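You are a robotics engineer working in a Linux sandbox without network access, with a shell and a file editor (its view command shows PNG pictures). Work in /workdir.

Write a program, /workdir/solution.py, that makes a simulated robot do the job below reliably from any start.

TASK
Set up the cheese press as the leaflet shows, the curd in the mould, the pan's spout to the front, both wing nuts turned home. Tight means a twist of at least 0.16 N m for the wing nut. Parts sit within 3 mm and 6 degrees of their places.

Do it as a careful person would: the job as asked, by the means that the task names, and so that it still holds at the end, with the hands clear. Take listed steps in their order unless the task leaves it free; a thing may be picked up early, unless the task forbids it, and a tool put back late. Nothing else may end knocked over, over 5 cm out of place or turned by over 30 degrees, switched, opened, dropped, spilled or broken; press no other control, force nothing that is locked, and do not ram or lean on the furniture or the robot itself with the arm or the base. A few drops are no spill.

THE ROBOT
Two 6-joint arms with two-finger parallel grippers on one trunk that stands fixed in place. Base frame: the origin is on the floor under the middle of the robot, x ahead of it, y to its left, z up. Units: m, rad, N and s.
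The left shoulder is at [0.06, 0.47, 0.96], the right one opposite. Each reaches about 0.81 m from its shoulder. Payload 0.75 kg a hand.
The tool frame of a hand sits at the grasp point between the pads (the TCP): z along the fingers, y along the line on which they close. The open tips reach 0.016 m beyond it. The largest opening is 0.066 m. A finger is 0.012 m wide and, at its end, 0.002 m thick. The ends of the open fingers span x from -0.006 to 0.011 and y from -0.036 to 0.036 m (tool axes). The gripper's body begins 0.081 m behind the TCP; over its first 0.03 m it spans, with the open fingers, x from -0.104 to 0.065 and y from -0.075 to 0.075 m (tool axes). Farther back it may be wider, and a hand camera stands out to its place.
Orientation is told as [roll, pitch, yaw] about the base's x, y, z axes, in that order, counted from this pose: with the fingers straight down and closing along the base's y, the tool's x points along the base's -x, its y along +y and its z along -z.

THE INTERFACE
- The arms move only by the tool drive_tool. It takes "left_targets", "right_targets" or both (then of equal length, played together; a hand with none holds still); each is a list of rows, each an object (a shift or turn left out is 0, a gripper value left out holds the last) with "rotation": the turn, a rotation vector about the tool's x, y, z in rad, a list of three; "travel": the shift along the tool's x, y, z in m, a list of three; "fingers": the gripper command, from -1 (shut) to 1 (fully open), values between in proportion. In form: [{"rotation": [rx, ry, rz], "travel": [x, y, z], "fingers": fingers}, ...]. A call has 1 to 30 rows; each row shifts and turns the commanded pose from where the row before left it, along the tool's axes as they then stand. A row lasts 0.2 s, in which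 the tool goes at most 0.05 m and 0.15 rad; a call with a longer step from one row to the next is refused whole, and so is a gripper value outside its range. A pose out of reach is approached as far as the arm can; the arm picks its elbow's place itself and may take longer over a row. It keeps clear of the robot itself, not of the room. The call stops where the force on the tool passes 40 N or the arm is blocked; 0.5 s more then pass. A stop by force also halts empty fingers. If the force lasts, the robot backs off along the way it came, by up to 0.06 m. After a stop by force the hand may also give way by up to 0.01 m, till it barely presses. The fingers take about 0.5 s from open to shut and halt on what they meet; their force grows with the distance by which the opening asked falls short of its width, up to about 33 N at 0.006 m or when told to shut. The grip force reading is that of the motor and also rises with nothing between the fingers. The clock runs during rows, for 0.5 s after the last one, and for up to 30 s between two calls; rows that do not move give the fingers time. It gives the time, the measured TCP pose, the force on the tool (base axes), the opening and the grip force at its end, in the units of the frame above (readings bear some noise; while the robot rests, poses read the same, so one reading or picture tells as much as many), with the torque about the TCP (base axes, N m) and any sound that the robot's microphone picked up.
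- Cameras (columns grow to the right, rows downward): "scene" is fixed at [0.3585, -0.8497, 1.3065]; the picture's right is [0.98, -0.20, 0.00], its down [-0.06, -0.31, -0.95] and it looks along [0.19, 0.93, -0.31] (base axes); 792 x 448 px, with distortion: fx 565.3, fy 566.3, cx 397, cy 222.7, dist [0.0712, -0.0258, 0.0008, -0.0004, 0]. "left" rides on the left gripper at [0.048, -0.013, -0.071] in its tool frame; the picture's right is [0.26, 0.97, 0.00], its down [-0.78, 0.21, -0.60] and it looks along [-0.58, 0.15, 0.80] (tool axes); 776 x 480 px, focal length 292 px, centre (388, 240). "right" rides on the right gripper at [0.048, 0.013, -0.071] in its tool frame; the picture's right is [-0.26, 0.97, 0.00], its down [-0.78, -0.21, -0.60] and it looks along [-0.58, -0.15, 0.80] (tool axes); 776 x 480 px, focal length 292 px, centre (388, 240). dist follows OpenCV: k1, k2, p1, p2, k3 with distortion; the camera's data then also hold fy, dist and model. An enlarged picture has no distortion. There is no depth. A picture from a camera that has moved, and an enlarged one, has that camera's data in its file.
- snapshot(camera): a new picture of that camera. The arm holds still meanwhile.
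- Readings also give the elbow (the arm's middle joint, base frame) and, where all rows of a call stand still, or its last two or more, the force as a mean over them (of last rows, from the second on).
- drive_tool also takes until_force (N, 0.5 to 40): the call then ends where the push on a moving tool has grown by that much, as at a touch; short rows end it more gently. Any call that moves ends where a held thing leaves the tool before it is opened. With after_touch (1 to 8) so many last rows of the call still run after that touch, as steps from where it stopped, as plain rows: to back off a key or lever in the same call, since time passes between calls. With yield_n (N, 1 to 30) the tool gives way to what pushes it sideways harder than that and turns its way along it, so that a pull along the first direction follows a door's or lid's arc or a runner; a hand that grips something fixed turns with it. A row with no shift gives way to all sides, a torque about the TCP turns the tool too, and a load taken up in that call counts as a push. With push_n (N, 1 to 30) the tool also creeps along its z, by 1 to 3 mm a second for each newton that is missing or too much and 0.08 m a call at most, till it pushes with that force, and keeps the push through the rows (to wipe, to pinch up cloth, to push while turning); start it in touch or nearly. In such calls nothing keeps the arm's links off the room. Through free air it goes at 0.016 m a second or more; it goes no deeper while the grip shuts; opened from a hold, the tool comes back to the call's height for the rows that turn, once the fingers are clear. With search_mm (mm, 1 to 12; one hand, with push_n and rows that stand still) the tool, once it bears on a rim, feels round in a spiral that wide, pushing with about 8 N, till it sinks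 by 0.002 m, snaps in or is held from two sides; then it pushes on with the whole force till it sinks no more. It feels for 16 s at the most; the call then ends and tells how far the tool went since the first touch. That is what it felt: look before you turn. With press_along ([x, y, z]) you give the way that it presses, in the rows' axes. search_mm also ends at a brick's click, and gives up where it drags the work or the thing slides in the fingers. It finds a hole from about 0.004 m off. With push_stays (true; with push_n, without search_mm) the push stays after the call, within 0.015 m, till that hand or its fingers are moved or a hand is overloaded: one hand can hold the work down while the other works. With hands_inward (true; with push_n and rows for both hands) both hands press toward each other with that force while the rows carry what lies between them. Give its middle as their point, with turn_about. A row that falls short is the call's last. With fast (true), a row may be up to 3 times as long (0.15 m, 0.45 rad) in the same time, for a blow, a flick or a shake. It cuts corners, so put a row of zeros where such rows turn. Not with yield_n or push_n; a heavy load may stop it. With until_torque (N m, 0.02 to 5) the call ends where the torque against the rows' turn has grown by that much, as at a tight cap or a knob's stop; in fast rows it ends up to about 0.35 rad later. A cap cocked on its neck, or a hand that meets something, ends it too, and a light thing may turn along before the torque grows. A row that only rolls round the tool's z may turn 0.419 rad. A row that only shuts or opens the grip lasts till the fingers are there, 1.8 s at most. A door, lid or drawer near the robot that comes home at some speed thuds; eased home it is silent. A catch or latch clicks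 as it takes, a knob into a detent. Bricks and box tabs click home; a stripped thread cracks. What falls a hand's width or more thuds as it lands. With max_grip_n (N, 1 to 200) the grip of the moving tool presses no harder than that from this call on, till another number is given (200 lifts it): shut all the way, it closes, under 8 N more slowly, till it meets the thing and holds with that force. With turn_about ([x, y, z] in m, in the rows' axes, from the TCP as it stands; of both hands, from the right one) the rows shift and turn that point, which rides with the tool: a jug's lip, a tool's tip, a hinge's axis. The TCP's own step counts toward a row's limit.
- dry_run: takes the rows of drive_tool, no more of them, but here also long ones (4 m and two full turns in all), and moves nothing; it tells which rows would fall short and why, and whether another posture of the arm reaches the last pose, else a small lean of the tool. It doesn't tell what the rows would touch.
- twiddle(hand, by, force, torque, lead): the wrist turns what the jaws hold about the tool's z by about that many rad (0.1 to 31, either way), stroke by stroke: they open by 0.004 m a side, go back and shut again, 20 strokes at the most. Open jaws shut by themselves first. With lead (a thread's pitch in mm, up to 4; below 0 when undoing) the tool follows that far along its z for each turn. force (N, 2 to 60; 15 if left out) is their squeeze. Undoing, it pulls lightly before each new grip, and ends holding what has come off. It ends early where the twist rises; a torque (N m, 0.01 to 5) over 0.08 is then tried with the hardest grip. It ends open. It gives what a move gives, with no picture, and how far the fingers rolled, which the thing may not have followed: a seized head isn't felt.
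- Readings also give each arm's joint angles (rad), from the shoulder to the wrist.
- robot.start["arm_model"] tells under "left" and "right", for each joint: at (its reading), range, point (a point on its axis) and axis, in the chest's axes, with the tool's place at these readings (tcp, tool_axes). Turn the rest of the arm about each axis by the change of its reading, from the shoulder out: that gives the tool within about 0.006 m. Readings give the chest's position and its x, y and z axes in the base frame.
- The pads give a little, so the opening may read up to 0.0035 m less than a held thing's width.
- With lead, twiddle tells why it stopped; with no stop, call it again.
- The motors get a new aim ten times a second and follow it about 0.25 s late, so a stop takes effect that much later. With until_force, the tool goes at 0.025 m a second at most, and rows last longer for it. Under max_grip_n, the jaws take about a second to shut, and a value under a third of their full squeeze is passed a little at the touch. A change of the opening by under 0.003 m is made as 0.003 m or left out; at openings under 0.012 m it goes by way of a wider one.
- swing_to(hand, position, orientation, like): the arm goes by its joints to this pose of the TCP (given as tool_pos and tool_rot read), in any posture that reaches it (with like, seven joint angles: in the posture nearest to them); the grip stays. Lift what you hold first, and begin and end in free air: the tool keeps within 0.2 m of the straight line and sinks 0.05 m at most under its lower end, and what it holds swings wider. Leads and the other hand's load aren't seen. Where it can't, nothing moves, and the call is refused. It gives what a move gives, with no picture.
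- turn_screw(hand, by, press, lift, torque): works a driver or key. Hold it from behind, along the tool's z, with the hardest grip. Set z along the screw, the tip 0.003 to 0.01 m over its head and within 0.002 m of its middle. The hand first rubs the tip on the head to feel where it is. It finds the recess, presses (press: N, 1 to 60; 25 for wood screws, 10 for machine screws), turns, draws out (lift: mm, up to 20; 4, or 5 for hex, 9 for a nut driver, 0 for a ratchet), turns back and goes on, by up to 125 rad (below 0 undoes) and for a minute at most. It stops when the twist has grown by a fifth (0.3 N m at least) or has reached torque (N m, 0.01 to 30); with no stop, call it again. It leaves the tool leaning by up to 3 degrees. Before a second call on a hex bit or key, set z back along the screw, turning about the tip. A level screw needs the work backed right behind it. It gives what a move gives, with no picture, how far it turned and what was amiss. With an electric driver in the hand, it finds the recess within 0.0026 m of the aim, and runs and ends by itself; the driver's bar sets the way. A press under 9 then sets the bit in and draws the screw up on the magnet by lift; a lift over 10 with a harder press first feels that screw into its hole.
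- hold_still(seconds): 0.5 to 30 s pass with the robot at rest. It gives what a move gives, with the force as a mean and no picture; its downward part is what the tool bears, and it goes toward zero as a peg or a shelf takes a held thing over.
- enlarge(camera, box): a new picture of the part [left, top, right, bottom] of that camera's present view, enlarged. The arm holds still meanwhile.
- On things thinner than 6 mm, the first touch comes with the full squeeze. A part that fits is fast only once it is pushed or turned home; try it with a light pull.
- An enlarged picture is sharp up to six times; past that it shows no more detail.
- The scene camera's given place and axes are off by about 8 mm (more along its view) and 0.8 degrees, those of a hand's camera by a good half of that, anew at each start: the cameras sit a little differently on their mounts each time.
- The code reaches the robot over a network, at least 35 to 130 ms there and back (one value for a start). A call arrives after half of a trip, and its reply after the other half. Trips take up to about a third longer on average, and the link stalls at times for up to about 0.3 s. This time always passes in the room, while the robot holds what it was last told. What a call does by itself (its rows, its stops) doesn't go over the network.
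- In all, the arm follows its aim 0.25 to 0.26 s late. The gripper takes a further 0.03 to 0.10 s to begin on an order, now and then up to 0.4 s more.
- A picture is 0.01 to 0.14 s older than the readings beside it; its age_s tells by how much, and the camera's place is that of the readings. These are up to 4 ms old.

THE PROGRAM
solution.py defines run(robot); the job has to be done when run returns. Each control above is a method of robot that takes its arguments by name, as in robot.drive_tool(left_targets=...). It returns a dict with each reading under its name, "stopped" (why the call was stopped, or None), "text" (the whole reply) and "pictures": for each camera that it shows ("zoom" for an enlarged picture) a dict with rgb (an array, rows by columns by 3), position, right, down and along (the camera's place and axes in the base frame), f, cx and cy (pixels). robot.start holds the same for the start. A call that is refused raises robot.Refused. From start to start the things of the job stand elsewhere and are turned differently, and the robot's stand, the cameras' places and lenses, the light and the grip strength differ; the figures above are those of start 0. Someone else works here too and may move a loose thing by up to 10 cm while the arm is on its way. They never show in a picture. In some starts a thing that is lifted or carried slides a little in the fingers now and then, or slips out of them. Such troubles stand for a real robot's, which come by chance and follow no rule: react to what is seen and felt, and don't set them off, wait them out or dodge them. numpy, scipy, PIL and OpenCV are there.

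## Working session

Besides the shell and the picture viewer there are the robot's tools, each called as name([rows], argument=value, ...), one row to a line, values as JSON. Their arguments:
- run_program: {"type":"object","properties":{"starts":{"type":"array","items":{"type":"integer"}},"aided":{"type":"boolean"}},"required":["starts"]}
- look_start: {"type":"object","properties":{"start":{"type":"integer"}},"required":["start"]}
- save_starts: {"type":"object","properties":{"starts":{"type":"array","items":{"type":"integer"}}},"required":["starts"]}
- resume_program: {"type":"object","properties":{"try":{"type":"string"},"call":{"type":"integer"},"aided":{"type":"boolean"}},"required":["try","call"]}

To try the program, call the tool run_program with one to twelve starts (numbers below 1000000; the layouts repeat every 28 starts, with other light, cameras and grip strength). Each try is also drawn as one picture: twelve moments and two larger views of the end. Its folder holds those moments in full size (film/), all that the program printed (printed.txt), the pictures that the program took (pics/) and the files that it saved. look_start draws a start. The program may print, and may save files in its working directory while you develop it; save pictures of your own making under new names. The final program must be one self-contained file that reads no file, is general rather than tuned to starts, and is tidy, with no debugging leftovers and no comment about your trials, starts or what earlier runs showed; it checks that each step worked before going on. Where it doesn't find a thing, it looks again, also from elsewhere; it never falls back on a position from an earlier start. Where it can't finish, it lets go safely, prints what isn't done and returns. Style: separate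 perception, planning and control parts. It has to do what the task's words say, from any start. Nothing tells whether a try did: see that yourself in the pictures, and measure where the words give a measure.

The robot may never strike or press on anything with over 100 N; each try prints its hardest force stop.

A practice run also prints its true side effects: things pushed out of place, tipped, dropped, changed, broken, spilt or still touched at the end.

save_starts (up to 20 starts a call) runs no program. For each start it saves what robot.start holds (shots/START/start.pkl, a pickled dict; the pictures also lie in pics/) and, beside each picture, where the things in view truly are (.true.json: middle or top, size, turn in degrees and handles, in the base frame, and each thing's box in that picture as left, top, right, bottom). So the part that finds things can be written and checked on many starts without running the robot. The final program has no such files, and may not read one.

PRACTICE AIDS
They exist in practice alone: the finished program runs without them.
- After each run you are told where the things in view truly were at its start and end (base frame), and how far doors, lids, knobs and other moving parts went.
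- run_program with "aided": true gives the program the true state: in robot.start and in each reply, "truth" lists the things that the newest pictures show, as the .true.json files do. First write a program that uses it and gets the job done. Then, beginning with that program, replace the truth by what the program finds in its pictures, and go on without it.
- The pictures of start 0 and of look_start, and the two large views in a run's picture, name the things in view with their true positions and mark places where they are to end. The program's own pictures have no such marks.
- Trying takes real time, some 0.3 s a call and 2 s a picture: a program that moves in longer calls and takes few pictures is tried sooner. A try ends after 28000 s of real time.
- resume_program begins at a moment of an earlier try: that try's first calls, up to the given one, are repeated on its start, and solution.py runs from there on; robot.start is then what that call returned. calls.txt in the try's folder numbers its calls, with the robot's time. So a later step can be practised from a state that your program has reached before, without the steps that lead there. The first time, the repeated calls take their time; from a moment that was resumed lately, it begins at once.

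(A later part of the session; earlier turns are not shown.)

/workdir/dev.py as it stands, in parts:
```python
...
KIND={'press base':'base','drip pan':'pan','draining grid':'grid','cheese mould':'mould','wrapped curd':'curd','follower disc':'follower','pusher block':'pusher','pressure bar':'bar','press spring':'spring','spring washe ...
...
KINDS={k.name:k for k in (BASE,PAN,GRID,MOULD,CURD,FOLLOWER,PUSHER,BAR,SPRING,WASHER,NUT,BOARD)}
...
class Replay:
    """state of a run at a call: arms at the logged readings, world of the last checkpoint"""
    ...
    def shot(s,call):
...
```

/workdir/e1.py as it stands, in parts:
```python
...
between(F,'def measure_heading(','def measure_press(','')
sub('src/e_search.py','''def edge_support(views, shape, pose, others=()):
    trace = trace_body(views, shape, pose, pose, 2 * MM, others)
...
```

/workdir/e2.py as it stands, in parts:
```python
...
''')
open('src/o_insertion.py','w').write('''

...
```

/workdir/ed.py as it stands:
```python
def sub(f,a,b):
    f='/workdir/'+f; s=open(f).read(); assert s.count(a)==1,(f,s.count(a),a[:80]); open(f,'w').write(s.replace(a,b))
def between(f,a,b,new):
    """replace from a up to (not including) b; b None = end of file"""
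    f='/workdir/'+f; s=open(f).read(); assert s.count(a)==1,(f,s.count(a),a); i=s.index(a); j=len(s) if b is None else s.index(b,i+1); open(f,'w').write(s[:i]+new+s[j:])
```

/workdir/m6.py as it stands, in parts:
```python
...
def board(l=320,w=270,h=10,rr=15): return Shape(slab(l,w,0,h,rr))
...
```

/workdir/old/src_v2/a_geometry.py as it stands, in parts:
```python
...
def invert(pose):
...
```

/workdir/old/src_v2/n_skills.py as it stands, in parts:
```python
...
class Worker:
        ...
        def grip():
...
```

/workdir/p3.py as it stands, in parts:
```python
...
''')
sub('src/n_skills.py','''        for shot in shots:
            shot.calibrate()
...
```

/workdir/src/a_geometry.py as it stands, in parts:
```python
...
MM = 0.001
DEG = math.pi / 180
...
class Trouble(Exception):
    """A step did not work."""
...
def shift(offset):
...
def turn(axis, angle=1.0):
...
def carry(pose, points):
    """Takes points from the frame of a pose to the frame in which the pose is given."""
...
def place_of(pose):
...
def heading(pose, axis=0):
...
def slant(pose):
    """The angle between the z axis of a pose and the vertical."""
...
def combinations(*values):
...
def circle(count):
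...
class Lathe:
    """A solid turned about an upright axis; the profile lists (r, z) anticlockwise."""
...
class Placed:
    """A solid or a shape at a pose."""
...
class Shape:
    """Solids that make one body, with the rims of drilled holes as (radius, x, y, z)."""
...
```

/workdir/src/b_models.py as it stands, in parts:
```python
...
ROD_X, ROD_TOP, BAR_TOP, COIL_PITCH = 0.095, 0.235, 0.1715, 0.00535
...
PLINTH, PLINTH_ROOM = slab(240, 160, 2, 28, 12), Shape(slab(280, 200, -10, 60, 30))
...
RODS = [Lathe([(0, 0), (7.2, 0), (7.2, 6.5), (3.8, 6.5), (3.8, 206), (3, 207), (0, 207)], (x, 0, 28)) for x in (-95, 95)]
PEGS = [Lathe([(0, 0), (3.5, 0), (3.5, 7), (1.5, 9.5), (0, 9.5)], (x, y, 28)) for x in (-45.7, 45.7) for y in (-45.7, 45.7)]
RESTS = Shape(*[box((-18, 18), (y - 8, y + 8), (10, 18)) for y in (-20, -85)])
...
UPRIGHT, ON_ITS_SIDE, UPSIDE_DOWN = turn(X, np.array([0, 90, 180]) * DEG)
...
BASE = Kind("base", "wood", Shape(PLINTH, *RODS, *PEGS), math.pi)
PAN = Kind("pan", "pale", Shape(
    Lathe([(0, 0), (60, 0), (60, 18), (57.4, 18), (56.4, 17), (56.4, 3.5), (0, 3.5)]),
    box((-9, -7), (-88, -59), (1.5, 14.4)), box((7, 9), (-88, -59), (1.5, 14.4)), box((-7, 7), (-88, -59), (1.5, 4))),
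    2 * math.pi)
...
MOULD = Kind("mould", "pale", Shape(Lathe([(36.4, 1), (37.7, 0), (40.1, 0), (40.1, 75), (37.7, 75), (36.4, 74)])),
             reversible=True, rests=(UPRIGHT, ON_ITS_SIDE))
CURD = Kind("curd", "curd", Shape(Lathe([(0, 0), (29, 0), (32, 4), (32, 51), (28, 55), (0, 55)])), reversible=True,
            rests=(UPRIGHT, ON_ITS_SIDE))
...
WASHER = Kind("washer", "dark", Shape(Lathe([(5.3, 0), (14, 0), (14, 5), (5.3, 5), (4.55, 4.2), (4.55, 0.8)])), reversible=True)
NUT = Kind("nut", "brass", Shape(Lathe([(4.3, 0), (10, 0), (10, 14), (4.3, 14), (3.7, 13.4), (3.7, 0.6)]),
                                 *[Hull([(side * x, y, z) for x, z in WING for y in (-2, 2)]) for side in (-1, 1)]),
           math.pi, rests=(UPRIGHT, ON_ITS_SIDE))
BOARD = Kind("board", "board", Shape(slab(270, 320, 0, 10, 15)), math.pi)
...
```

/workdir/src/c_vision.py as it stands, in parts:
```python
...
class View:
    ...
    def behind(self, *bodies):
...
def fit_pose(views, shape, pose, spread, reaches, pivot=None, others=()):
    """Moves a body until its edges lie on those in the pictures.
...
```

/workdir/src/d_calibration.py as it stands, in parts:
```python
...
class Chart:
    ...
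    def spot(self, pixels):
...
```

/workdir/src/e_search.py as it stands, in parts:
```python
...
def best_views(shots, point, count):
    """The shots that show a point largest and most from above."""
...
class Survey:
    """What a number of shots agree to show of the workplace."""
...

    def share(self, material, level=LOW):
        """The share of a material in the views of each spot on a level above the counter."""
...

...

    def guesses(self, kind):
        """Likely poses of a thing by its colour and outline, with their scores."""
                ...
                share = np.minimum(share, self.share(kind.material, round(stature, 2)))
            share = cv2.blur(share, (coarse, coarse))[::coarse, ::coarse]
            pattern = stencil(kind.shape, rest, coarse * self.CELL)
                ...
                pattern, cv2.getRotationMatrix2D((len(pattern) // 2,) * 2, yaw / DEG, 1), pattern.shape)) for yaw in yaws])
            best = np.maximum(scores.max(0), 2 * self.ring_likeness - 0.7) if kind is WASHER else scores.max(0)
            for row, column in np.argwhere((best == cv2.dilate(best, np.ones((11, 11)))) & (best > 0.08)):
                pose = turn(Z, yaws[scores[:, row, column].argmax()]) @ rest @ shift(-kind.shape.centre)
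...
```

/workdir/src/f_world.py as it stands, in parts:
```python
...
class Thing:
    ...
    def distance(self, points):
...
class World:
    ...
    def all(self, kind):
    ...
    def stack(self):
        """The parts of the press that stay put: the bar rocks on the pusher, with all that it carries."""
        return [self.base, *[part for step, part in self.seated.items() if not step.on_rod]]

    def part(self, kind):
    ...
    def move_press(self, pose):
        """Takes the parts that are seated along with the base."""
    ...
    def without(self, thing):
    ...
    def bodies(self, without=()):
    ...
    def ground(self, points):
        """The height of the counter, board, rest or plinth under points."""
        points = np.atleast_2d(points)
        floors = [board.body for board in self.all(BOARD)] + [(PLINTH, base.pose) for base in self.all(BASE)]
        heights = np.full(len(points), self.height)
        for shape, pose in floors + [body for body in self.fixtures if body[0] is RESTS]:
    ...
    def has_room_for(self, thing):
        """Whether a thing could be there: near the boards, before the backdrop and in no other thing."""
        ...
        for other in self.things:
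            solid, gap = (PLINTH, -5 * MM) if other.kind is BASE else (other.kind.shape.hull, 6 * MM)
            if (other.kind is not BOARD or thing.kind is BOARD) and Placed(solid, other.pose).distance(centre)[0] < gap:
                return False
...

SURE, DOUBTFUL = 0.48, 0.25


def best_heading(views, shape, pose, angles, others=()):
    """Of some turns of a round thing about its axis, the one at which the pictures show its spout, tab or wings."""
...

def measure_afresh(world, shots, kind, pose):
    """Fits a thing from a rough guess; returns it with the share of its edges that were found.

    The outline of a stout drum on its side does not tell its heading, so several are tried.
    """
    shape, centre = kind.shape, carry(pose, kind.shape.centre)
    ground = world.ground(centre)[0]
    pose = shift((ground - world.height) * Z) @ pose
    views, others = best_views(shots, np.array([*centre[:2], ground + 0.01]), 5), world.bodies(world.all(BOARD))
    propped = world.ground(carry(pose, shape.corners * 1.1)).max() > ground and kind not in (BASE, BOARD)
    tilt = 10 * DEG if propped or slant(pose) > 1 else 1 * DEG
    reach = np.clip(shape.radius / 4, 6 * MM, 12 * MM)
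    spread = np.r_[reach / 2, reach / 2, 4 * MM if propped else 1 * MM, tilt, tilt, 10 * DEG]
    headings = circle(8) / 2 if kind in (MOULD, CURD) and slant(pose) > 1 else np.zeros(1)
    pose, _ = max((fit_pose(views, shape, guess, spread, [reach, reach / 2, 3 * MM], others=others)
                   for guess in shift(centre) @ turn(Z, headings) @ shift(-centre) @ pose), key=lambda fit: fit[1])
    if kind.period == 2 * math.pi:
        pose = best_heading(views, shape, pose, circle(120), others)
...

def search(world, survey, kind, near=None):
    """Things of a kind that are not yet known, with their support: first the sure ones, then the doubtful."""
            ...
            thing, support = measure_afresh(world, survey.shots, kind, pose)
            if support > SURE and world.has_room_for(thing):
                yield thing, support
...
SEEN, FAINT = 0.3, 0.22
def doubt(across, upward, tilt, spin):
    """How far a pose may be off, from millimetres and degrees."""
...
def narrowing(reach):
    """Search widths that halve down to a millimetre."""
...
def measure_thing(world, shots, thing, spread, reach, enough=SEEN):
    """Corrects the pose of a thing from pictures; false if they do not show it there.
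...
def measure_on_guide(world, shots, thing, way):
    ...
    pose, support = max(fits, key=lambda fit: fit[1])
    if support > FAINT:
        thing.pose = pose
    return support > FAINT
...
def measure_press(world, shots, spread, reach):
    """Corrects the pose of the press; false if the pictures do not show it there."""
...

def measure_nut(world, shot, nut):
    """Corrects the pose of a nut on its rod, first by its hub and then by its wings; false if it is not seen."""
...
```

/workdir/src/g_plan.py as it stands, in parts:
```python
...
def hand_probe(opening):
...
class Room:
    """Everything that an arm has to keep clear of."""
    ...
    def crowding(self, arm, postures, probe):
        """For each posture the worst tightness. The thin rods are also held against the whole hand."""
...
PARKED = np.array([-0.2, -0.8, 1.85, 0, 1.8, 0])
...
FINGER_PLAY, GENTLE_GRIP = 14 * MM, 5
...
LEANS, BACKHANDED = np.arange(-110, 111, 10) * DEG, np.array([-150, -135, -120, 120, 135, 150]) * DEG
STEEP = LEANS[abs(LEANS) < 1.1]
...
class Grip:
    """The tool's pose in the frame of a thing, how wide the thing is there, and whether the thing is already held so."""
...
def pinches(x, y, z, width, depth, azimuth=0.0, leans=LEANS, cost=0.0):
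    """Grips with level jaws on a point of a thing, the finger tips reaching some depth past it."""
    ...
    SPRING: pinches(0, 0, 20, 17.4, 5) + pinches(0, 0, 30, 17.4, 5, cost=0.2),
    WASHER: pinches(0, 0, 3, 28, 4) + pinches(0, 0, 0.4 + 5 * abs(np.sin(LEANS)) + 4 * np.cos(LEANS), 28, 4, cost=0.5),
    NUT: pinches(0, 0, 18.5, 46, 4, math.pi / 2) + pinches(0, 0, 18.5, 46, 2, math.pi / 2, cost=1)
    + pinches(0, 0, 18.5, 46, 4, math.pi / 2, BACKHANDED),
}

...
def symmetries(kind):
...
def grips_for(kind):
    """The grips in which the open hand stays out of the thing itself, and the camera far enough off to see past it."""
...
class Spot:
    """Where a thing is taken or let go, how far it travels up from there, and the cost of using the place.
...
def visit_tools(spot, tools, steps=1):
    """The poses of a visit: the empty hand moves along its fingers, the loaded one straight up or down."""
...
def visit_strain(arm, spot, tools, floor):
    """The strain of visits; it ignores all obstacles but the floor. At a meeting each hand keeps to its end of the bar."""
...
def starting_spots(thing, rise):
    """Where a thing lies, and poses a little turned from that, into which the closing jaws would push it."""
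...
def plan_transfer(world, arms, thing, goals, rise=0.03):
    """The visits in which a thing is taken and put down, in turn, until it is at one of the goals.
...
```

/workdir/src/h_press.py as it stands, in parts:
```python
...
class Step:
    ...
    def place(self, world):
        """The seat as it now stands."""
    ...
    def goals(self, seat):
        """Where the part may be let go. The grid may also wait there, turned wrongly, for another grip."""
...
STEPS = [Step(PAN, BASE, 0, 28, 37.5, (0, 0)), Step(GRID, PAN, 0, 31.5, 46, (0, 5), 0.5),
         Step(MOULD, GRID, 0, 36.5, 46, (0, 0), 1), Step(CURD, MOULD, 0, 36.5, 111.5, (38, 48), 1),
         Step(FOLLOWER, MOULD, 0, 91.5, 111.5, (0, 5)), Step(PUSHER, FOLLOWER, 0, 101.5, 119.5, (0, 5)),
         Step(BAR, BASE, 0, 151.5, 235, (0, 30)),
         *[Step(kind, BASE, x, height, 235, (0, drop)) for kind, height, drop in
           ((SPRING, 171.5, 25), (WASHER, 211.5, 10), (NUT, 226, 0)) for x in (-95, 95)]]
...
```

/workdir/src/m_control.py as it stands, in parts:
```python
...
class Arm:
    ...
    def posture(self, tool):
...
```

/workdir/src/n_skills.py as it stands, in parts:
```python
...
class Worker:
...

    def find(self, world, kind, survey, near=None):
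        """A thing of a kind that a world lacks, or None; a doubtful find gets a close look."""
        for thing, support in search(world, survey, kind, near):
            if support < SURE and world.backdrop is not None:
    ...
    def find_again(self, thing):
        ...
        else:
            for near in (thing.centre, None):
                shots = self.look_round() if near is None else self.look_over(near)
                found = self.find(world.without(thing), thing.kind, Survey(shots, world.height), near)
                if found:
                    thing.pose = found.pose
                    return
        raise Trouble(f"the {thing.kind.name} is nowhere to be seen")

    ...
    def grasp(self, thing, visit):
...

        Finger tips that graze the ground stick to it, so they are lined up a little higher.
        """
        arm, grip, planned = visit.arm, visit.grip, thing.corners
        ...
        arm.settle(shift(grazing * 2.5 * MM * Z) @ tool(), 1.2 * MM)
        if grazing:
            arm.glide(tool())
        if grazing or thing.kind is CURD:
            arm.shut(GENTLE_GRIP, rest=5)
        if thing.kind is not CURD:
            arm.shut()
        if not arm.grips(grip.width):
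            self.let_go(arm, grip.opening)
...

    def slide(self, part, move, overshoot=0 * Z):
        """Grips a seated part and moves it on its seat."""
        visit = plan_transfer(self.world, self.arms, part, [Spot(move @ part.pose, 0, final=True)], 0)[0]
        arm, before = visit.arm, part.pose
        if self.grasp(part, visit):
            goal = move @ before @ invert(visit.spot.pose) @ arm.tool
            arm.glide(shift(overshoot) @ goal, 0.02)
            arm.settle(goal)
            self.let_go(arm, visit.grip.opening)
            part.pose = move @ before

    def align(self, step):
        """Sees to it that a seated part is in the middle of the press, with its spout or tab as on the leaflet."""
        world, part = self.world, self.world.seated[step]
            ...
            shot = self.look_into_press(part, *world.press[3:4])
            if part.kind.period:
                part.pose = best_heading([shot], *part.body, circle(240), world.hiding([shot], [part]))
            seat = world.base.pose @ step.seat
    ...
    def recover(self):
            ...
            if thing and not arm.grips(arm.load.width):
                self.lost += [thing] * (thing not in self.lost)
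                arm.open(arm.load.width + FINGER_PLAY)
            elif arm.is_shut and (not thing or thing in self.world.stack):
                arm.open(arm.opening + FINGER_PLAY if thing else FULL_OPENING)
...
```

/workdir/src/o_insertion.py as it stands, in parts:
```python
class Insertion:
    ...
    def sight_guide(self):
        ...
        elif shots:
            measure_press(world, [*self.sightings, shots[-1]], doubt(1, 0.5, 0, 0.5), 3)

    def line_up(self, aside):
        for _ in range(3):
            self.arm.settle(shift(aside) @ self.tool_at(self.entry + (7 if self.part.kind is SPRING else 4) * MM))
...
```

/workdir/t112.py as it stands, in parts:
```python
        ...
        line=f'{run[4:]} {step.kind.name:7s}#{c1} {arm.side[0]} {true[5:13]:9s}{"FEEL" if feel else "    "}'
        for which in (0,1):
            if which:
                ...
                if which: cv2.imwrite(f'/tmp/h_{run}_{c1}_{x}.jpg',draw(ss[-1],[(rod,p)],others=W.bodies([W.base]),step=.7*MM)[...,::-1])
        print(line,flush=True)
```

```bash
cd /workdir && cat > p4.py <<'EOF'
from ed import *
S='src/n_skills.py'; W='src/f_world.py'; E='src/e_search.py'; G='src/g_plan.py'; I='src/o_insertion.py'
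# slide, align
between(S,'    def slide(self','    def align(', '''    def slide(self, part, move, overshoot=0 * Z):
        """Tries to move a seated part on its seat with one grip."""
        base = self.world.base
        goal = invert(base.pose) @ move @ part.pose
        with contextlib.suppress(NoWay, Lost):
            visit, *others = plan_transfer(self.world, self.arms, part, [Spot(base.pose @ goal, 0, final=True)], 0)
            if len(others) == 1 and self.grasp(part, visit):
                arm, part.pose = visit.arm, base.pose @ goal
                arm.glide(shift(overshoot) @ part.pose @ invert(arm.load.pose), 0.02)
                arm.settle(part.pose @ invert(arm.load.pose))
                self.let_go(arm, visit.grip.opening)

''')
sub(S,'''            if part.kind.period:
                part.pose = best_heading(''','''            if not measure_thing(world, [shot], part, doubt(1, 0, 0, 3), 4, FAINT):
                break
            if part.kind is PAN:
                part.pose = best_heading(''')
# grasp
sub(S,'''        if grazing:
            arm.glide(tool())
        if grazing or thing.kind is CURD:
            arm.shut(GENTLE_GRIP, rest=5)
        if thing.kind is not CURD:
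            arm.shut()
''','''        for lift in (0, 1.5 * MM) * int(grazing):
            arm.glide(shift(lift * Z) @ tool())
            arm.shut(GENTLE_GRIP, rest=5)
            if arm.opening < grip.width + 5 * MM or lift:
                break
            arm.open(grip.opening)
        if thing.kind is CURD:
            arm.shut(GENTLE_GRIP, rest=5)
        else:
            arm.shut()
''')
sub(S,'''        Finger tips that graze the ground stick to it, so they are lined up a little higher.
''','''        Finger tips that graze the ground stick to it, so they are lined up a little higher. If they
        then catch on what the thing lies on, they go up a little.
''')
sub(G,'''pinches(0, 0, 0.4 + 5 * abs(np.sin(LEANS)) + 4 * np.cos(LEANS), 28, 4, cost=0.5),''','''pinches(0, 0, 0.7 + 5 * abs(np.sin(LEANS)) + 7 * np.cos(LEANS), 28, 7, cost=1),''')
sub(G,'''    + pinches(0, 0, 18.5, 46, 4, math.pi / 2, BACKHANDED),''','''    + pinches(0, 0, 18.5, 46, 4, math.pi / 2, BACKHANDED)
    + [Grip(invert(ON_ITS_SIDE) @ grip.tool, grip.width, 4) for grip in pinches(0, -7, 5, 14, 1, leans=STEEP)],''')
# a slip
sub(S,'''                self.lost += [thing] * (thing not in self.lost)
''','''                self.lost += [thing] * (thing not in self.lost)
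                thing.pose = arm.tool @ arm.load.pose
''')
# search on the press
between(E,'    def guesses(self','            share = cv2.blur', '''    def guesses(self, kind, floor=0.0):
        """Likely poses of a thing by its colour and outline, with their scores; the floor counts from the counter."""
        coarse = math.ceil(kind.shape.radius / 0.045)
        for rest in kind.rests:
            stature = np.ptp(carry(rest, kind.shape.corners)[:, 2])
            share = self.share(kind.material, floor + self.LOW)
            if 0.036 < stature < 0.1:
                share = np.minimum(share, self.share(kind.material, round(floor + stature, 2)))
''')
sub(E,'def share(self, material, level=LOW):','def share(self, material, level):')
sub(E,'''            best = np.maximum(scores.max(0), 2 * self.ring_likeness - 0.7) if kind is WASHER else scores.max(0)
''','''            best = np.maximum(scores.max(0), 2 * self.ring_likeness - 0.7 if kind is WASHER and not floor else -1)
''')
sub(W,'''        """The height of the counter, board, rest or plinth under points."""
        points = np.atleast_2d(points)
        floors = [board.body for board in self.all(BOARD)] + [(PLINTH, base.pose) for base in self.all(BASE)]
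''','''        """The height of the counter, board, rest or plinth under points; in the pan or the mould that of their rim."""
        points = np.atleast_2d(points)
        floors = [board.body for board in self.all(BOARD)] + [(PLINTH, base.pose) for base in self.all(BASE)]
        floors += [(Placed(step.kind.shape.hull, step.seat), self.base.pose) for step in self.seated if step.kind in (PAN, MOULD)]
''')
between(W,'def measure_afresh(','    if kind.period == 2','''def measure_afresh(world, shots, kind, pose):
    """Fits a thing from a rough guess; returns it with the share of its edges that were found.

    The outline of a stout drum on its side does not tell its heading, so several are tried.
    """
    shape, centre = kind.shape, carry(pose, kind.shape.centre)
    ground = world.ground(centre)[0]
    views, others = best_views(shots, np.array([*centre[:2], ground + 0.01]), 5), world.bodies(world.all(BOARD))
    propped = kind not in (BASE, BOARD) and world.ground(carry(pose, shape.corners * 1.1)).max() > min(ground, world.height + 0.02)
    tilt = 10 * DEG if propped or slant(pose) > 1 else 1 * DEG
    reach = np.clip(shape.radius / 4, 6 * MM, 12 * MM)
    spread = np.r_[reach / 2, reach / 2, 4 * MM if propped else 1 * MM, tilt, tilt, 10 * DEG]
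    headings, depths = combinations(circle(8) / 2 if kind in (MOULD, CURD) and slant(pose) > 1 else [0],
                                    [0, 0.01] if ground > world.height + 0.04 else [0])
    pose, _ = max((fit_pose(views, shape, guess, spread, [reach, reach / 2, 3 * MM], others=others) for guess in
                   shift(centre - np.outer(depths, Z)) @ turn(Z, headings) @ shift(-centre) @ pose), key=lambda fit: fit[1])
''')
between(W,'def search(world','            if support > SURE and','''def search(world, survey, kind, near=None, floors=(0.0,)):
    """Things of a kind that are not yet known, with their support: first the sure ones, then the doubtful."""
    doubtful, guesses = [], []
    for floor in floors:
        for score, pose in survey.guesses(kind, floor):
            rise = world.ground(carry(pose, kind.shape.centre))[0] - world.height
            guesses += [(score, Thing(kind, shift(rise * Z) @ pose))] * int(-0.015 < rise - floor < 0.02)
    for _, guess in sorted(guesses, key=lambda guess: -guess[0]):
        if world.has_room_for(guess) and (near is None or norm(guess.centre[:2] - near[:2]) < 0.2):
            thing, support = measure_afresh(world, survey.shots, kind, guess.pose)
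''')
sub(W,'SURE, DOUBTFUL = 0.48, 0.25\n','SURE, DOUBTFUL = 0.48, 0.25\nALL_FLOORS = (0.0, 0.036, 0.1)\n')
sub(W,'''            solid, gap = (PLINTH, -5 * MM) if other.kind is BASE else (other.kind.shape.hull, 6 * MM)
''','''            solid, gap = (other.kind.shape, -2 * MM) if other in self.stack else (other.kind.shape.hull, 6 * MM)
''')
sub(W,'return [self.base, *[part for step','return [*self.all(BASE), *[part for step')
sub(S,'def find(self, world, kind, survey, near=None):','def find(self, world, kind, survey, *bounds):')
sub(S,'in search(world, survey, kind, near):','in search(world, survey, kind, *bounds):')
between(S,'            for near in (thing.centre, None):','        raise Trouble(f"the {thing.kind.name} is nowhere','''            for near in (thing.centre, None):
                shots = self.look_round() if near is None else self.look_over(near)
                found = self.find(world.without(thing), thing.kind, Survey(shots, world.height), near, ALL_FLOORS)
                if found:
                    thing.pose = found.pose
                    return
''')
# the rod's end
sub(W,'def measure_nut(world','''def measure_rod_end(world, shot, x):
    """Moves the press across a view, so that the end of a rod is where that one picture shows it."""
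    end = world.base.pose @ shift([x, 0, ROD_TOP])
    sight = place_of(end) - shot.eye
    pose, support = fit_pose([shot], ROD_END, end, np.array([0, 1.5 * MM, 0, 0, 0, 0]), narrowing(4),
                             shift(place_of(end)) @ turn(Z, math.atan2(sight[1], sight[0])))
    if support > SEEN:
        world.move_press(shift(place_of(pose) - place_of(end)) @ world.base.pose)


def measure_nut(world''')
sub('src/b_models.py','PEGS = [','ROD_END = Shape(Lathe([(0, -13), (3, -13), (3.8, -13), (3.8, -1), (3, 0), (0, 0)]))\nPEGS = [')
sub(I,'''            measure_press(world, [*self.sightings, shots[-1]], doubt(1, 0.5, 0, 0.5), 3)
''','''            measure_press(world, [*self.sightings, shots[-1]], doubt(1, 0.5, 0, 0.5), 3)
            if step.x:
                measure_rod_end(world, shots[-1], step.x * MM)
''')
EOF
python3 p4.py && python3 lint.py; grep -n "share(" src/*.py
```

```text
unused globals: ['run']
unknown attrs: ['equations', 'neighbors', 'simplices', 'detect', 'pt', 'compute', 'response', 'knnMatch', 'queryIdx', 'trainIdx', 'start', 'Refused', 'swing_to', 'drive_tool', 'enlarge']
long lines: 3 max 133
src/e_search.py:51:    def share(self, material, level):
src/e_search.py:82:            share = self.share(kind.material, floor + self.LOW)
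src/e_search.py:84:                share = np.minimum(share, self.share(kind.material, round(floor + stature, 2)))
src/f_world.py:122:        self.chart, dark = survey.chart, survey.share("dark", 0)
src/f_world.py:136:        wood = survey.share("wood", 20 * MM)
```

```bash
cd /workdir && cat > p5.py <<'EOF'
from ed import *
S='src/n_skills.py'; W='src/f_world.py'
between(S,'        for lift in (0, 1.5 * MM) * int(grazing):','        if thing.kind is CURD:\n            arm.shut(G','''        if grazing:
            arm.glide(tool())
            arm.shut(GENTLE_GRIP, rest=5)
            if arm.opening > grip.width + 5 * MM:
                arm.open(grip.opening)
                arm.glide(shift(1.5 * MM * Z) @ tool())
''')
sub('src/b_models.py','[(0, -13), (3, -13), (3.8, -13),','[(0, -13), (3.8, -13),')
sub(W,'''            guesses += [(score, Thing(kind, shift(rise * Z) @ pose))] * int(-0.015 < rise - floor < 0.02)
''','''            if -0.015 < rise - floor < 0.02:
                guesses.append((score, Thing(kind, shift(rise * Z) @ pose)))
''')
EOF
python3 p5.py; python3 - <<'EOF'
s=open('/workdir/t112.py').read()
a=s.index("        for which in (0,1):"); b=s.index("        print(line")
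s=s[:a]+'''        if not step.x: continue
        for a,c in zip(R.arms,cal): a.flaws,a.mount,a.told_mount=c
        for s in shots: s.calibrate()
        ss=[s.behind((shape,s.tool@held)) for s in shots]
        measure_press(W,ss[:2],doubt(1.5,.7,0,.8),8); measure_press(W,ss,doubt(1,.5,0,.5),3)
        end=W.base.pose@shift([step.x*MM,0,ROD_TOP]); sight=place_of(end)-ss[-1].eye; piv=shift(place_of(end))@turn(Z,math.atan2(sight[1],sight[0]))
        for sh,pose,oth,lat in ((Shape(RODS[step.x>0]),W.base.pose,W.bodies([W.base]),0),(ROD_END,end,(),0),(ROD_END,end,(),2),(ROD_END,end,(),-2)):
            p,sup=fit_pose(ss[-1:],sh,shift(piv[:3,1]*lat*MM)@pose,np.array([0,1.5,0,0,0,0])*MM,narrowing(4),piv,oth)
            line+=' | %5.1f s%.2f'%((piv[:3,:3].T@(place_of(p)-place_of(pose)))[1]*1e3,sup)
'''+s[b:]
open('/workdir/t114.py','w').write(s)
EOF
(python3 t114.py 035_start37 035_start28 035_start30 > /tmp/o1.txt 2>&1 &) ; python3 t114.py 035_start41 035_start33 035_start35 > /tmp/o2.txt 2>&1; sleep 3; cat /tmp/o1.txt /tmp/o2.txt
```

```text
start37 spring #365 l (-1 -1)       |  -0.6 s0.35 |  -0.7 s0.28 |  -0.7 s0.28 |  -0.7 s0.28
start37 spring #390 r (4 -2) z FEEL |   1.3 s0.40 |   1.3 s0.39 |   1.3 s0.39 |   1.3 s0.39
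start37 washer #434 l (-1 1) z      |  -0.3 s0.57 |  -0.3 s0.46 |  -0.3 s0.46 |  -0.3 s0.46
start37 washer #462 r (4 -2) z FEEL |   0.5 s0.45 |   0.6 s0.43 |   0.6 s0.43 |   0.6 s0.43
start37 nut    #497 l (0 -2) z FEEL |  -1.7 s0.17 |  -0.1 s0.23 |  -0.1 s0.23 |  -0.1 s0.23
start28 spring #333 l (4 -0) z FEEL |  -0.2 s0.27 |   0.1 s0.16 |   0.1 s0.17 |  -0.0 s0.16
start28 spring #362 r (1 -2) z      |  -0.1 s0.72 |   0.4 s0.37 |   0.4 s0.37 |  -0.2 s0.43
start28 washer #442 l (1 -0) z      |   0.1 s0.43 |   0.1 s0.37 |   0.1 s0.37 |   0.1 s0.37
start28 washer #466 r (1 -1) z      |  -0.5 s0.38 |  -0.9 s0.30 |  -0.9 s0.30 |  -0.9 s0.30
start28 nut    #512 l (1 -1) z      |   0.8 s0.40 |   0.0 s0.81 |  -0.0 s0.81 |  -0.0 s0.81
start28 nut    #540 r (1 -1) z      |   0.2 s0.58 |   0.1 s0.49 |   0.1 s0.48 |   0.2 s0.48
start30 spring #371 l (2 0) z2      |  -0.0 s0.30 |   0.0 s0.23 |   0.0 s0.23 |   0.0 s0.23
start30 spring #398 r (-0 -0)       |  -0.4 s0.33 |  -0.2 s0.23 |  -0.2 s0.25 |  -0.3 s0.23
start30 spring #409 r (1 -1) z      |   0.2 s0.32 |   0.2 s0.24 |   0.2 s0.25 |   0.1 s0.25
start30 washer #453 l (1 0) z2      |  -0.4 s0.58 |  -0.4 s0.40 |  -0.4 s0.40 |  -0.4 s0.40
start30 washer #477 r (0 -0) z      |   0.1 s0.53 |   0.1 s0.43 |   0.1 s0.43 |   0.1 s0.43
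start30 nut    #521 l (1 1) z2      |  -0.6 s0.46 |  -0.6 s0.34 |  -0.6 s0.34 |  -0.6 s0.34
start30 nut    #566 r (-1 -0)       |   0.1 s0.42 |   0.1 s0.38 |   0.1 s0.38 |   0.1 s0.39
start41 spring #352 l (2 -1) z      |   0.4 s0.34 |   0.3 s0.23 |   0.4 s0.23 |   0.4 s0.23
start41 spring #363 l (2 -1) z      |   0.7 s0.36 |   0.7 s0.25 |   0.7 s0.24 |   0.7 s0.24
start41 spring #387 r (0 -1) z      |   0.5 s0.34 |   0.4 s0.27 |   0.5 s0.27 |   0.5 s0.27
start41 washer #430 l (2 -1) z      |   0.5 s0.58 |   0.5 s0.40 |   0.5 s0.40 |   0.5 s0.40
start41 washer #541 r (2 -2) z      |   1.3 s0.47 |   1.1 s0.35 |   0.5 s0.38 |   0.5 s0.39
start41 nut    #588 l (1 -1) z      |   0.8 s0.47 |   1.0 s0.48 |   1.0 s0.48 |   1.0 s0.48
start41 nut    #614 r (0 -1) z FEEL |   0.1 s0.76 |   0.1 s0.50 |   0.8 s0.36 |   0.1 s0.49
start33 spring #344 l (-1 1) z      |  -0.1 s0.36 |  -0.0 s0.29 |  -0.1 s0.28 |  -0.1 s0.28
start33 spring #372 r (-1 0) z      |  -0.2 s0.30 |  -0.0 s0.28 |   0.0 s0.28 |  -0.0 s0.28
start33 washer #422 l (-1 -0)       |  -0.2 s0.67 |  -0.2 s0.41 |  -0.2 s0.41 |  -0.2 s0.41
start33 washer #490 r (-0 0) z      |  -0.4 s0.40 |  -0.8 s0.24 |  -0.7 s0.24 |  -0.8 s0.24
start33 nut    #538 l (0 2) z2      |   0.4 s0.38 |   0.5 s0.45 |   0.5 s0.44 |   0.5 s0.44
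start33 nut    #567 r (1 1) z2      |  -0.2 s0.36 |  -0.0 s0.27 |  -0.0 s0.26 |  -0.0 s0.27
start35 spring #351 r (-1 2) z      |  -0.1 s0.24 |  -0.1 s0.30 |  -0.1 s0.30 |  -0.1 s0.30
start35 spring #376 r (-0 0) z      |  -0.5 s0.68 |  -0.5 s0.49 |  -0.3 s0.26 |  -0.5 s0.49
start35 washer #401 r (-1 1) z      |  -0.1 s0.56 |  -0.0 s0.38 |  -0.0 s0.39 |  -0.0 s0.38
start35 washer #426 r (-0 1) z      |  -0.3 s0.66 |  -0.5 s0.46 |   0.0 s0.43 |  -0.5 s0.46
start35 nut    #452 r (0 2) z2      |   0.1 s0.52 |   0.1 s0.41 |   0.1 s0.42 |   0.1 s0.42
start35 nut    #475 r (1 0) z2      |  -0.0 s0.46 |  -0.0 s0.40 |   0.0 s0.39 |  -0.0 s0.39
```

```bash
cd /workdir && python3 - <<'EOF'
from ed import *
sub('src/f_world.py','''    if support > SEEN:
        world.move_press(shift(place_of(pose)''','''    if support > FAINT:
        world.move_press(shift(place_of(pose)''')
EOF
cat > t115.py <<'EOF'
import os; os.environ['OMP_NUM_THREADS']='1'; os.environ['OPENBLAS_NUM_THREADS']='1'
exec(open('dev.py').read()); cv2.setNumThreads(1)
run,a,b,kind=sys.argv[1],int(sys.argv[2]),int(sys.argv[3]),KINDS[sys.argv[4]]
R=Replay(run,a); W=R.world
shots=[R.shot(e['n']+R.first) for e in R.log if e['name'] in('enlarge','snapshot') and a<=e['n']+R.first<=b]
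th=min(W.all(kind),key=lambda t:norm(t.centre[:2]-np.array(eval(sys.argv[5])))); print(th.centre, len(shots))
W.seated={s:p for s,p in W.seated.items() if p is not th}
print([(t['centre'],t.get('tilt'),t.get('yaw')) for t in shots[0].truth or [] if KIND.get(t['name'])==kind.name])
S=Survey(shots,W.height); t0=time.time()
for t,s in search(W.without(th),S,kind,None,ALL_FLOORS):
    print((t.centre*1e3).round(),'tilt %.0f yaw %.0f sup %.2f'%(slant(t.pose)/DEG,heading(t.pose)/DEG,s),'%.0fs'%(time.time()-t0))
    if s>SURE:
        th.pose=t.pose; step=next(s for s in STEPS if s.kind is kind and s not in W.seated)
        for a in R.arms: a.reading=PARKED*a.mirror
        th.pose=shift(np.clip(0.5*MM-Room(W,[],[th]).distance(th.corners).min(),0,3*MM)*Z)@th.pose
        try: V=plan_transfer(W,R.arms,th,step.goals(step.place(W))); print([(v.arm.side,(place_of(v.spot.pose)*1e3).round(),v.grip.width,round(float(v.cost),1)) for v in V],'%.0fs'%(time.time()-t0))
        except NoWay as e: print(e)
        break
EOF
(python3 t115.py 035_start47 141 174 pan .5,.5 > /tmp/o1.txt 2>&1 &); python3 t115.py 035_start44 150 183 grid .4,.1; python3 t115.py 035_start37 512 523 nut .35,-.14; cat /tmp/o1.txt
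```

```text
[0.58 0.41 0.94] 16
[([0.421, 0.128, 0.964], 0, 15.0)]
[423. 129. 967.] tilt 8 yaw 12 sup 0.49 8s
[('left', array([423., 127., 953.]), 0.004, 0.6), ('left', array([421., 126., 948.]), 0.004, 0.2)] 8s
[ 0.35 -0.14  0.94] 5
[([0.555, 0.051, 0.924], 90, -96.0), ([0.337, -0.317, 0.934], 90, 49.0)]
[548.  63. 925.] tilt 91 yaw -95 sup 0.76 7s
no way to bring the nut to its place
```

```bash
cd /workdir && cat /tmp/o1.txt; cat > t116.py <<'EOF'
exec(open('dev.py').read())
R=Replay('035_start37',523); W=R.world
for a in R.arms: a.reading=PARKED*a.mirror
th=min(W.all(NUT),key=lambda t:norm(t.centre[:2]-[.55,.06])); print(th.centre,th.pose[:3,:3]); print('base',place_of(W.base.pose),heading(W.base.pose)/DEG)
print('in base frame',carry(invert(W.base.pose),th.centre))
room=Room(W,R.arms,[th])
for spot in starting_spots(th,.03):
  for arm in R.arms:
    for g in grips_for(NUT):
        var=symmetries(NUT)@g.tool; c=visit_strain(arm,spot,spot.pose@var,W.height)
        for i in np.flatnonzero(np.isfinite(c)):
            q=arm.posture(visit_tools(spot,spot.pose@var[i],3)); T=spot.pose@var[i]
            print(arm.side,g.width,'dir',T[:3,2],'strain %.1f'%c[i],'crowd',room.crowding(arm,q[:4],hand_probe(g.opening)),room.crowding(arm,q[3:],hand_probe(g.width)))
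EOF
python3 t116.py | cut -c1-170 | head -40
```

```text
[0.55 0.06 0.93] [[-0.09 -0.01 -1.  ]
 [-1.    0.01  0.09]
 [ 0.01  1.   -0.02]]
base [0.42 0.14 0.92] -157.81472859786203
in base frame [-0.09  0.12  0.01]
left 0.046 dir [ 0.51 -0.06 -0.86] strain 0.4 crowd [1100.     11.    387.66 1500.  ] [1500.      3.89    3.38    3.38]
left 0.046 dir [ 0.65 -0.07 -0.76] strain 0.0 crowd [1500. 1500. 1500. 1500.] [1500. 1500. 1500. 1500.]
left 0.046 dir [ 0.77 -0.08 -0.63] strain 0.0 crowd [1500. 1500. 1500. 1500.] [1500. 1500. 1500. 1500.]
left 0.046 dir [ 0.65 -0.07 -0.76] strain 0.1 crowd [1500. 1500. 1500. 1500.] [1500. 1500. 1500. 1500.]
left 0.046 dir [ 0.51 -0.06 -0.86] strain 0.4 crowd [1500.   1500.    396.42 1500.  ] [1500.     18.51    8.8     2.94]
left 0.046 dir [ 0.51 -0.06 -0.86] strain 0.4 crowd [1100.      8.8    27.66 1500.  ] [1500.    4.    4.    4.]
left 0.046 dir [ 0.65 -0.07 -0.76] strain 0.0 crowd [1500. 1500. 1500. 1500.] [1500. 1500. 1500. 1500.]
left 0.046 dir [ 0.77 -0.08 -0.63] strain 0.0 crowd [1500. 1500. 1500. 1500.] [1500. 1500. 1500. 1500.]
left 0.046 dir [ 0.65 -0.07 -0.76] strain 0.1 crowd [1500. 1500. 1500. 1500.] [1500. 1500. 1500. 1500.]
left 0.046 dir [ 0.51 -0.06 -0.86] strain 0.4 crowd [1500. 1500. 1500. 1500.] [1500.      8.8     5.59    2.99]
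left 0.014 dir [-0.05 -0.65 -0.76] strain 1.7 crowd [1100. 1100. 1500. 1500.] [1500.   1500.   1500.    990.02]
left 0.014 dir [-0.06 -0.77 -0.63] strain 0.6 crowd [1100. 1100. 1100. 1100.] [1100. 1100. 1100. 1100.]
left 0.014 dir [-0.07 -0.87 -0.49] strain 0.3 crowd [1100. 1100. 1100. 1100.] [1100. 1100. 1100. 1100.]
left 0.046 dir [ 0.67  0.09 -0.74] strain 0.3 crowd [1500. 1500. 1500. 1500.] [1500. 1500. 1500. 1500.]
left 0.046 dir [ 0.78  0.05 -0.62] strain 0.0 crowd [1500. 1500. 1500. 1500.] [1500. 1500. 1500. 1500.]
left 0.046 dir [ 0.67  0.09 -0.74] strain 0.2 crowd [1500. 1500. 1500. 1500.] [1500. 1500. 1500. 1500.]
left 0.046 dir [ 0.53  0.12 -0.84] strain 1.5 crowd [1500. 1500. 1500. 1500.] [1500. 1500. 1500. 1500.]
left 0.046 dir [ 0.67  0.09 -0.74] strain 0.3 crowd [1500. 1500. 1500. 1500.] [1500. 1500. 1500. 1500.]
left 0.046 dir [ 0.78  0.05 -0.62] strain 0.0 crowd [1500. 1500. 1500. 1500.] [1500. 1500. 1500. 1500.]
left 0.046 dir [ 0.67  0.09 -0.74] strain 0.2 crowd [1500. 1500. 1500. 1500.] [1500. 1500. 1500. 1500.]
left 0.046 dir [ 0.53  0.12 -0.84] strain 1.5 crowd [1500. 1500. 1500. 1500.] [1500. 1500. 1500. 1500.]
left 0.014 dir [-0.06 -0.75 -0.66] strain 0.8 crowd [1100.  1100.  1100.     7.3] [   7.3 1100.  1100.  1100. ]
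left 0.046 dir [ 0.34 -0.24 -0.91] strain 0.6 crowd [1100.     11.56  457.78  627.25] [609.49   3.38   3.38   3.38]
left 0.046 dir [ 0.49 -0.24 -0.84] strain 0.0 crowd [1100. 1100. 1500. 1500.] [1500. 1500. 1100.   22.]
left 0.046 dir [ 0.64 -0.23 -0.74] strain 0.0 crowd [1500. 1500. 1500. 1500.] [1500. 1500. 1500. 1500.]
left 0.046 dir [ 0.76 -0.21 -0.62] strain 0.1 crowd [1500. 1500. 1500. 1500.] [1500. 1500. 1500. 1500.]
left 0.046 dir [ 0.64 -0.23 -0.74] strain 0.1 crowd [1500. 1500. 1500. 1500.] [1500. 1500. 1500. 1500.]
left 0.046 dir [ 0.49 -0.24 -0.84] strain 0.1 crowd [1100. 1100. 1500. 1500.] [1500. 1500. 1100. 1100.]
left 0.046 dir [ 0.34 -0.24 -0.91] strain 0.5 crowd [1100. 1100. 1100. 1500.] [1500. 1100. 1100. 1100.]
left 0.046 dir [ 0.34 -0.24 -0.91] strain 0.6 crowd [1100.     41.86  422.72  609.49] [573.12   5.5    5.5    5.5 ]
left 0.046 dir [ 0.49 -0.24 -0.84] strain 0.0 crowd [1100. 1100. 1100. 1500.] [1500.   1500.   1100.      7.33]
left 0.046 dir [ 0.64 -0.23 -0.74] strain 0.0 crowd [1100. 1500. 1500. 1500.] [1500. 1500. 1500. 1500.]
left 0.046 dir [ 0.76 -0.21 -0.62] strain 0.1 crowd [1500. 1500. 1500. 1500.] [1500. 1500. 1500. 1500.]
left 0.046 dir [ 0.64 -0.23 -0.74] strain 0.1 crowd [1500. 1500. 1500. 1500.] [1500. 1500. 1500. 1500.]
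left 0.046 dir [ 0.49 -0.24 -0.84] strain 0.1 crowd [1100. 1100. 1500. 1500.] [1500. 1500. 1100. 1100.]
```

```bash
cd /workdir && cat /tmp/o1.txt; ps aux | grep t115 | head -3
```

```text
[0.6  0.54 0.93] 16
[([0.47, 0.136, 0.957], 6, 81.0)]
[473. 140. 956.] tilt 4 yaw 81 sup 0.44 29s
agent    21058  0.0  0.0   4320  2660 ?        S    22:21   0:00 grep t115
```

```bash
cd /workdir && sed -n 325,345p runs/035_start37/log.txt | cut -c1-330; grep -h plan_transfer runs/035_*/log.txt | grep -oE '[0-9]+s$' | tr -d s | sort -n | tail -12 | tr '\n' ' '; cat t82.py | head -50
```

```text
#396 t665 r1343     fit176 on_guide spring v1 sup 0.62 d [-1.8  -0.63 -1.97] [-0.2  0.2 -0. ]
#396 t665 r1343  checkpoint 395 fit  step9:washer
#396 t665 r1343  fit  step9:washer
#396 t665 r1531    !! plan_transfer NoWay no way to bring the washer to its place
#396 t665 r1531   !! fit NoWay no way to bring the washer to its place
#396 t665 r1531  checkpoint 395 fit  step9:washer
#396 t665 r1531  fit  step9:washer
#396 t665 r1570   plan_transfer -> [<right lean 29 az 29 at [ 438. -186.  936.] c0.2> <right lean 30 az 23 at [306.  33. 916.] c1.6> <left lean 30 az -6 at [306.  33. 916.] c1.7> <left lean 30 az -37 at [ 508.  175. 1127.] c1.1 FINAL>] 39s
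#396 t665 r1570   take  washer[ 438. -186.  939.] t0 <right lean 29 az 29 at [ 438. -186.  936.] c0.2>
#399 t699 r1604    fit177 thing washer v1 sup 0.86 d [ 0.42 -0.71 -1.01] [-0.2 -0.7  0. ]
#401 t701 r1607    fit178 thing washer v1 sup 0.90 d [ 0.14 -0.28 -0.17] [-0.  -0.1  0. ]
#402 t702 r1609    settle 1 [ 0.23  0.73 -1.52]
#403 t704 r1611    shut -> 26.5 F [-4.9, -3.7, 0.0]
#405 t706 r1615    fit179 load washer v1 sup 0.90 d [-0.38  0.09 -0.04] [-0.4 -0.5  0.3]
#405 t706 r1627   plan_transfer -> [<right lean 29 az 19 at [306.  32. 916.] c0.2> <left lean 40 az -25 at [306.  32. 916.] c1.7> <left lean 40 az -37 at [ 508.  175. 1127.] c0.0 FINAL>] 12s
#405 t706 r1627   put_down  <right lean 29 az 19 at [306.  32. 916.] c0.2>
#407 t721 r1653    fit180 load washer v1 sup 0.88 d [-0.01  0.02 -0.07] [-0. -0.  0.]
#408 t723 r1655    settle 1 [ 0.36 -0.13 -1.62]
#412 t727 r1662    fit181 thing washer v1 sup 0.73 d [-0.43  0.32 -2.12] [-0.2 -0.   0. ]
#412 t727 r1662   plan_transfer -> [<left lean 40 az -25 at [305.  33. 917.] c1.0> <left lean 40 az -37 at [ 508.  175. 1127.] c0.0 FINAL>] 0s
#412 t727 r1662   take  washer[305.  33. 919.] t0 <left lean 40 az -25 at [305.  33. 917.] c1.0>
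5 6 6 7 7 7 7 9 12 14 23 39 import os; os.environ['OMP_NUM_THREADS']='1'; os.environ['OPENBLAS_NUM_THREADS']='1'
exec(open('dev.py').read()); cv2.setNumThreads(1)
import resource
for run in sys.argv[1:]:
    run=run if 'start' in run else survey_run(int(run))
    t0=time.time(); s=int(run.split('start')[1]); w=Worker(FakeRobot(s)); TT=all_truth(s)
    fs=[f for f in sorted(glob.glob(f'/workdir/runs/{run}/pics/*.png')) if not f.split('/')[-1].startswith('000') and f[:-4].endswith(('left','right'))][:16]
    n=[0]
    def lr():
        n[0]+=1
        if n[0]>1: raise Trouble('second look round')
        return [Shot(picture(f),w.arms[f[:-4].endswith('left')]) for f in fs]
    def la(*a): print('  (close look)',end=''); raise NoWay('')
    w.look_round=lr; w.look_at=la
    for a in w.arms: a.swing=lambda q: None
    try: w.get_to_know()
    except Trouble as e: print('TROUBLE',e)
    bad=[t.kind.name for t in w.world.things if not any(KIND[u['name']]==t.kind.name and norm(t.centre[:2]-u['centre'][:2])<.02 for u in TT)]
    print(run,len(w.world.things),'unmatched',bad,'front %.3f'%w.world.front,'%.0fs peak %d MB'%(time.time()-t0,resource.getrusage(0).ru_maxrss/1024),flush=True)
```

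```bash
cd /workdir && ls src && wc -l src/*.py && python3 lint.py; ps aux | grep -v grep | grep python | head; df -h /workdir | tail -1; free -m
```

```text
a_geometry.py
b_models.py
c_vision.py
d_calibration.py
e_search.py
f_world.py
g_plan.py
h_press.py
kin0.py
m_control.py
n_skills.py
o_insertion.py
p_turning.py
tap.txt
z_job.py
   339 src/a_geometry.py
   109 src/b_models.py
   241 src/c_vision.py
   160 src/d_calibration.py
    95 src/e_search.py
   321 src/f_world.py
   485 src/g_plan.py
   238 src/h_press.py
   109 src/kin0.py
   200 src/m_control.py
   447 src/n_skills.py
   172 src/o_insertion.py
   110 src/p_turning.py
    22 src/z_job.py
  3048 total
unused globals: ['run']
unknown attrs: ['equations', 'neighbors', 'simplices', 'detect', 'pt', 'compute', 'response', 'knnMatch', 'queryIdx', 'trainIdx', 'start', 'Refused', 'swing_to', 'drive_tool', 'enlarge']
long lines: 3 max 133
/dev/vda        252G  8.9G   73G  11% /
               total        used        free      shared  buff/cache   available
Mem:            3984         420        3105          13         708        3563
Swap:              0           0           0
```

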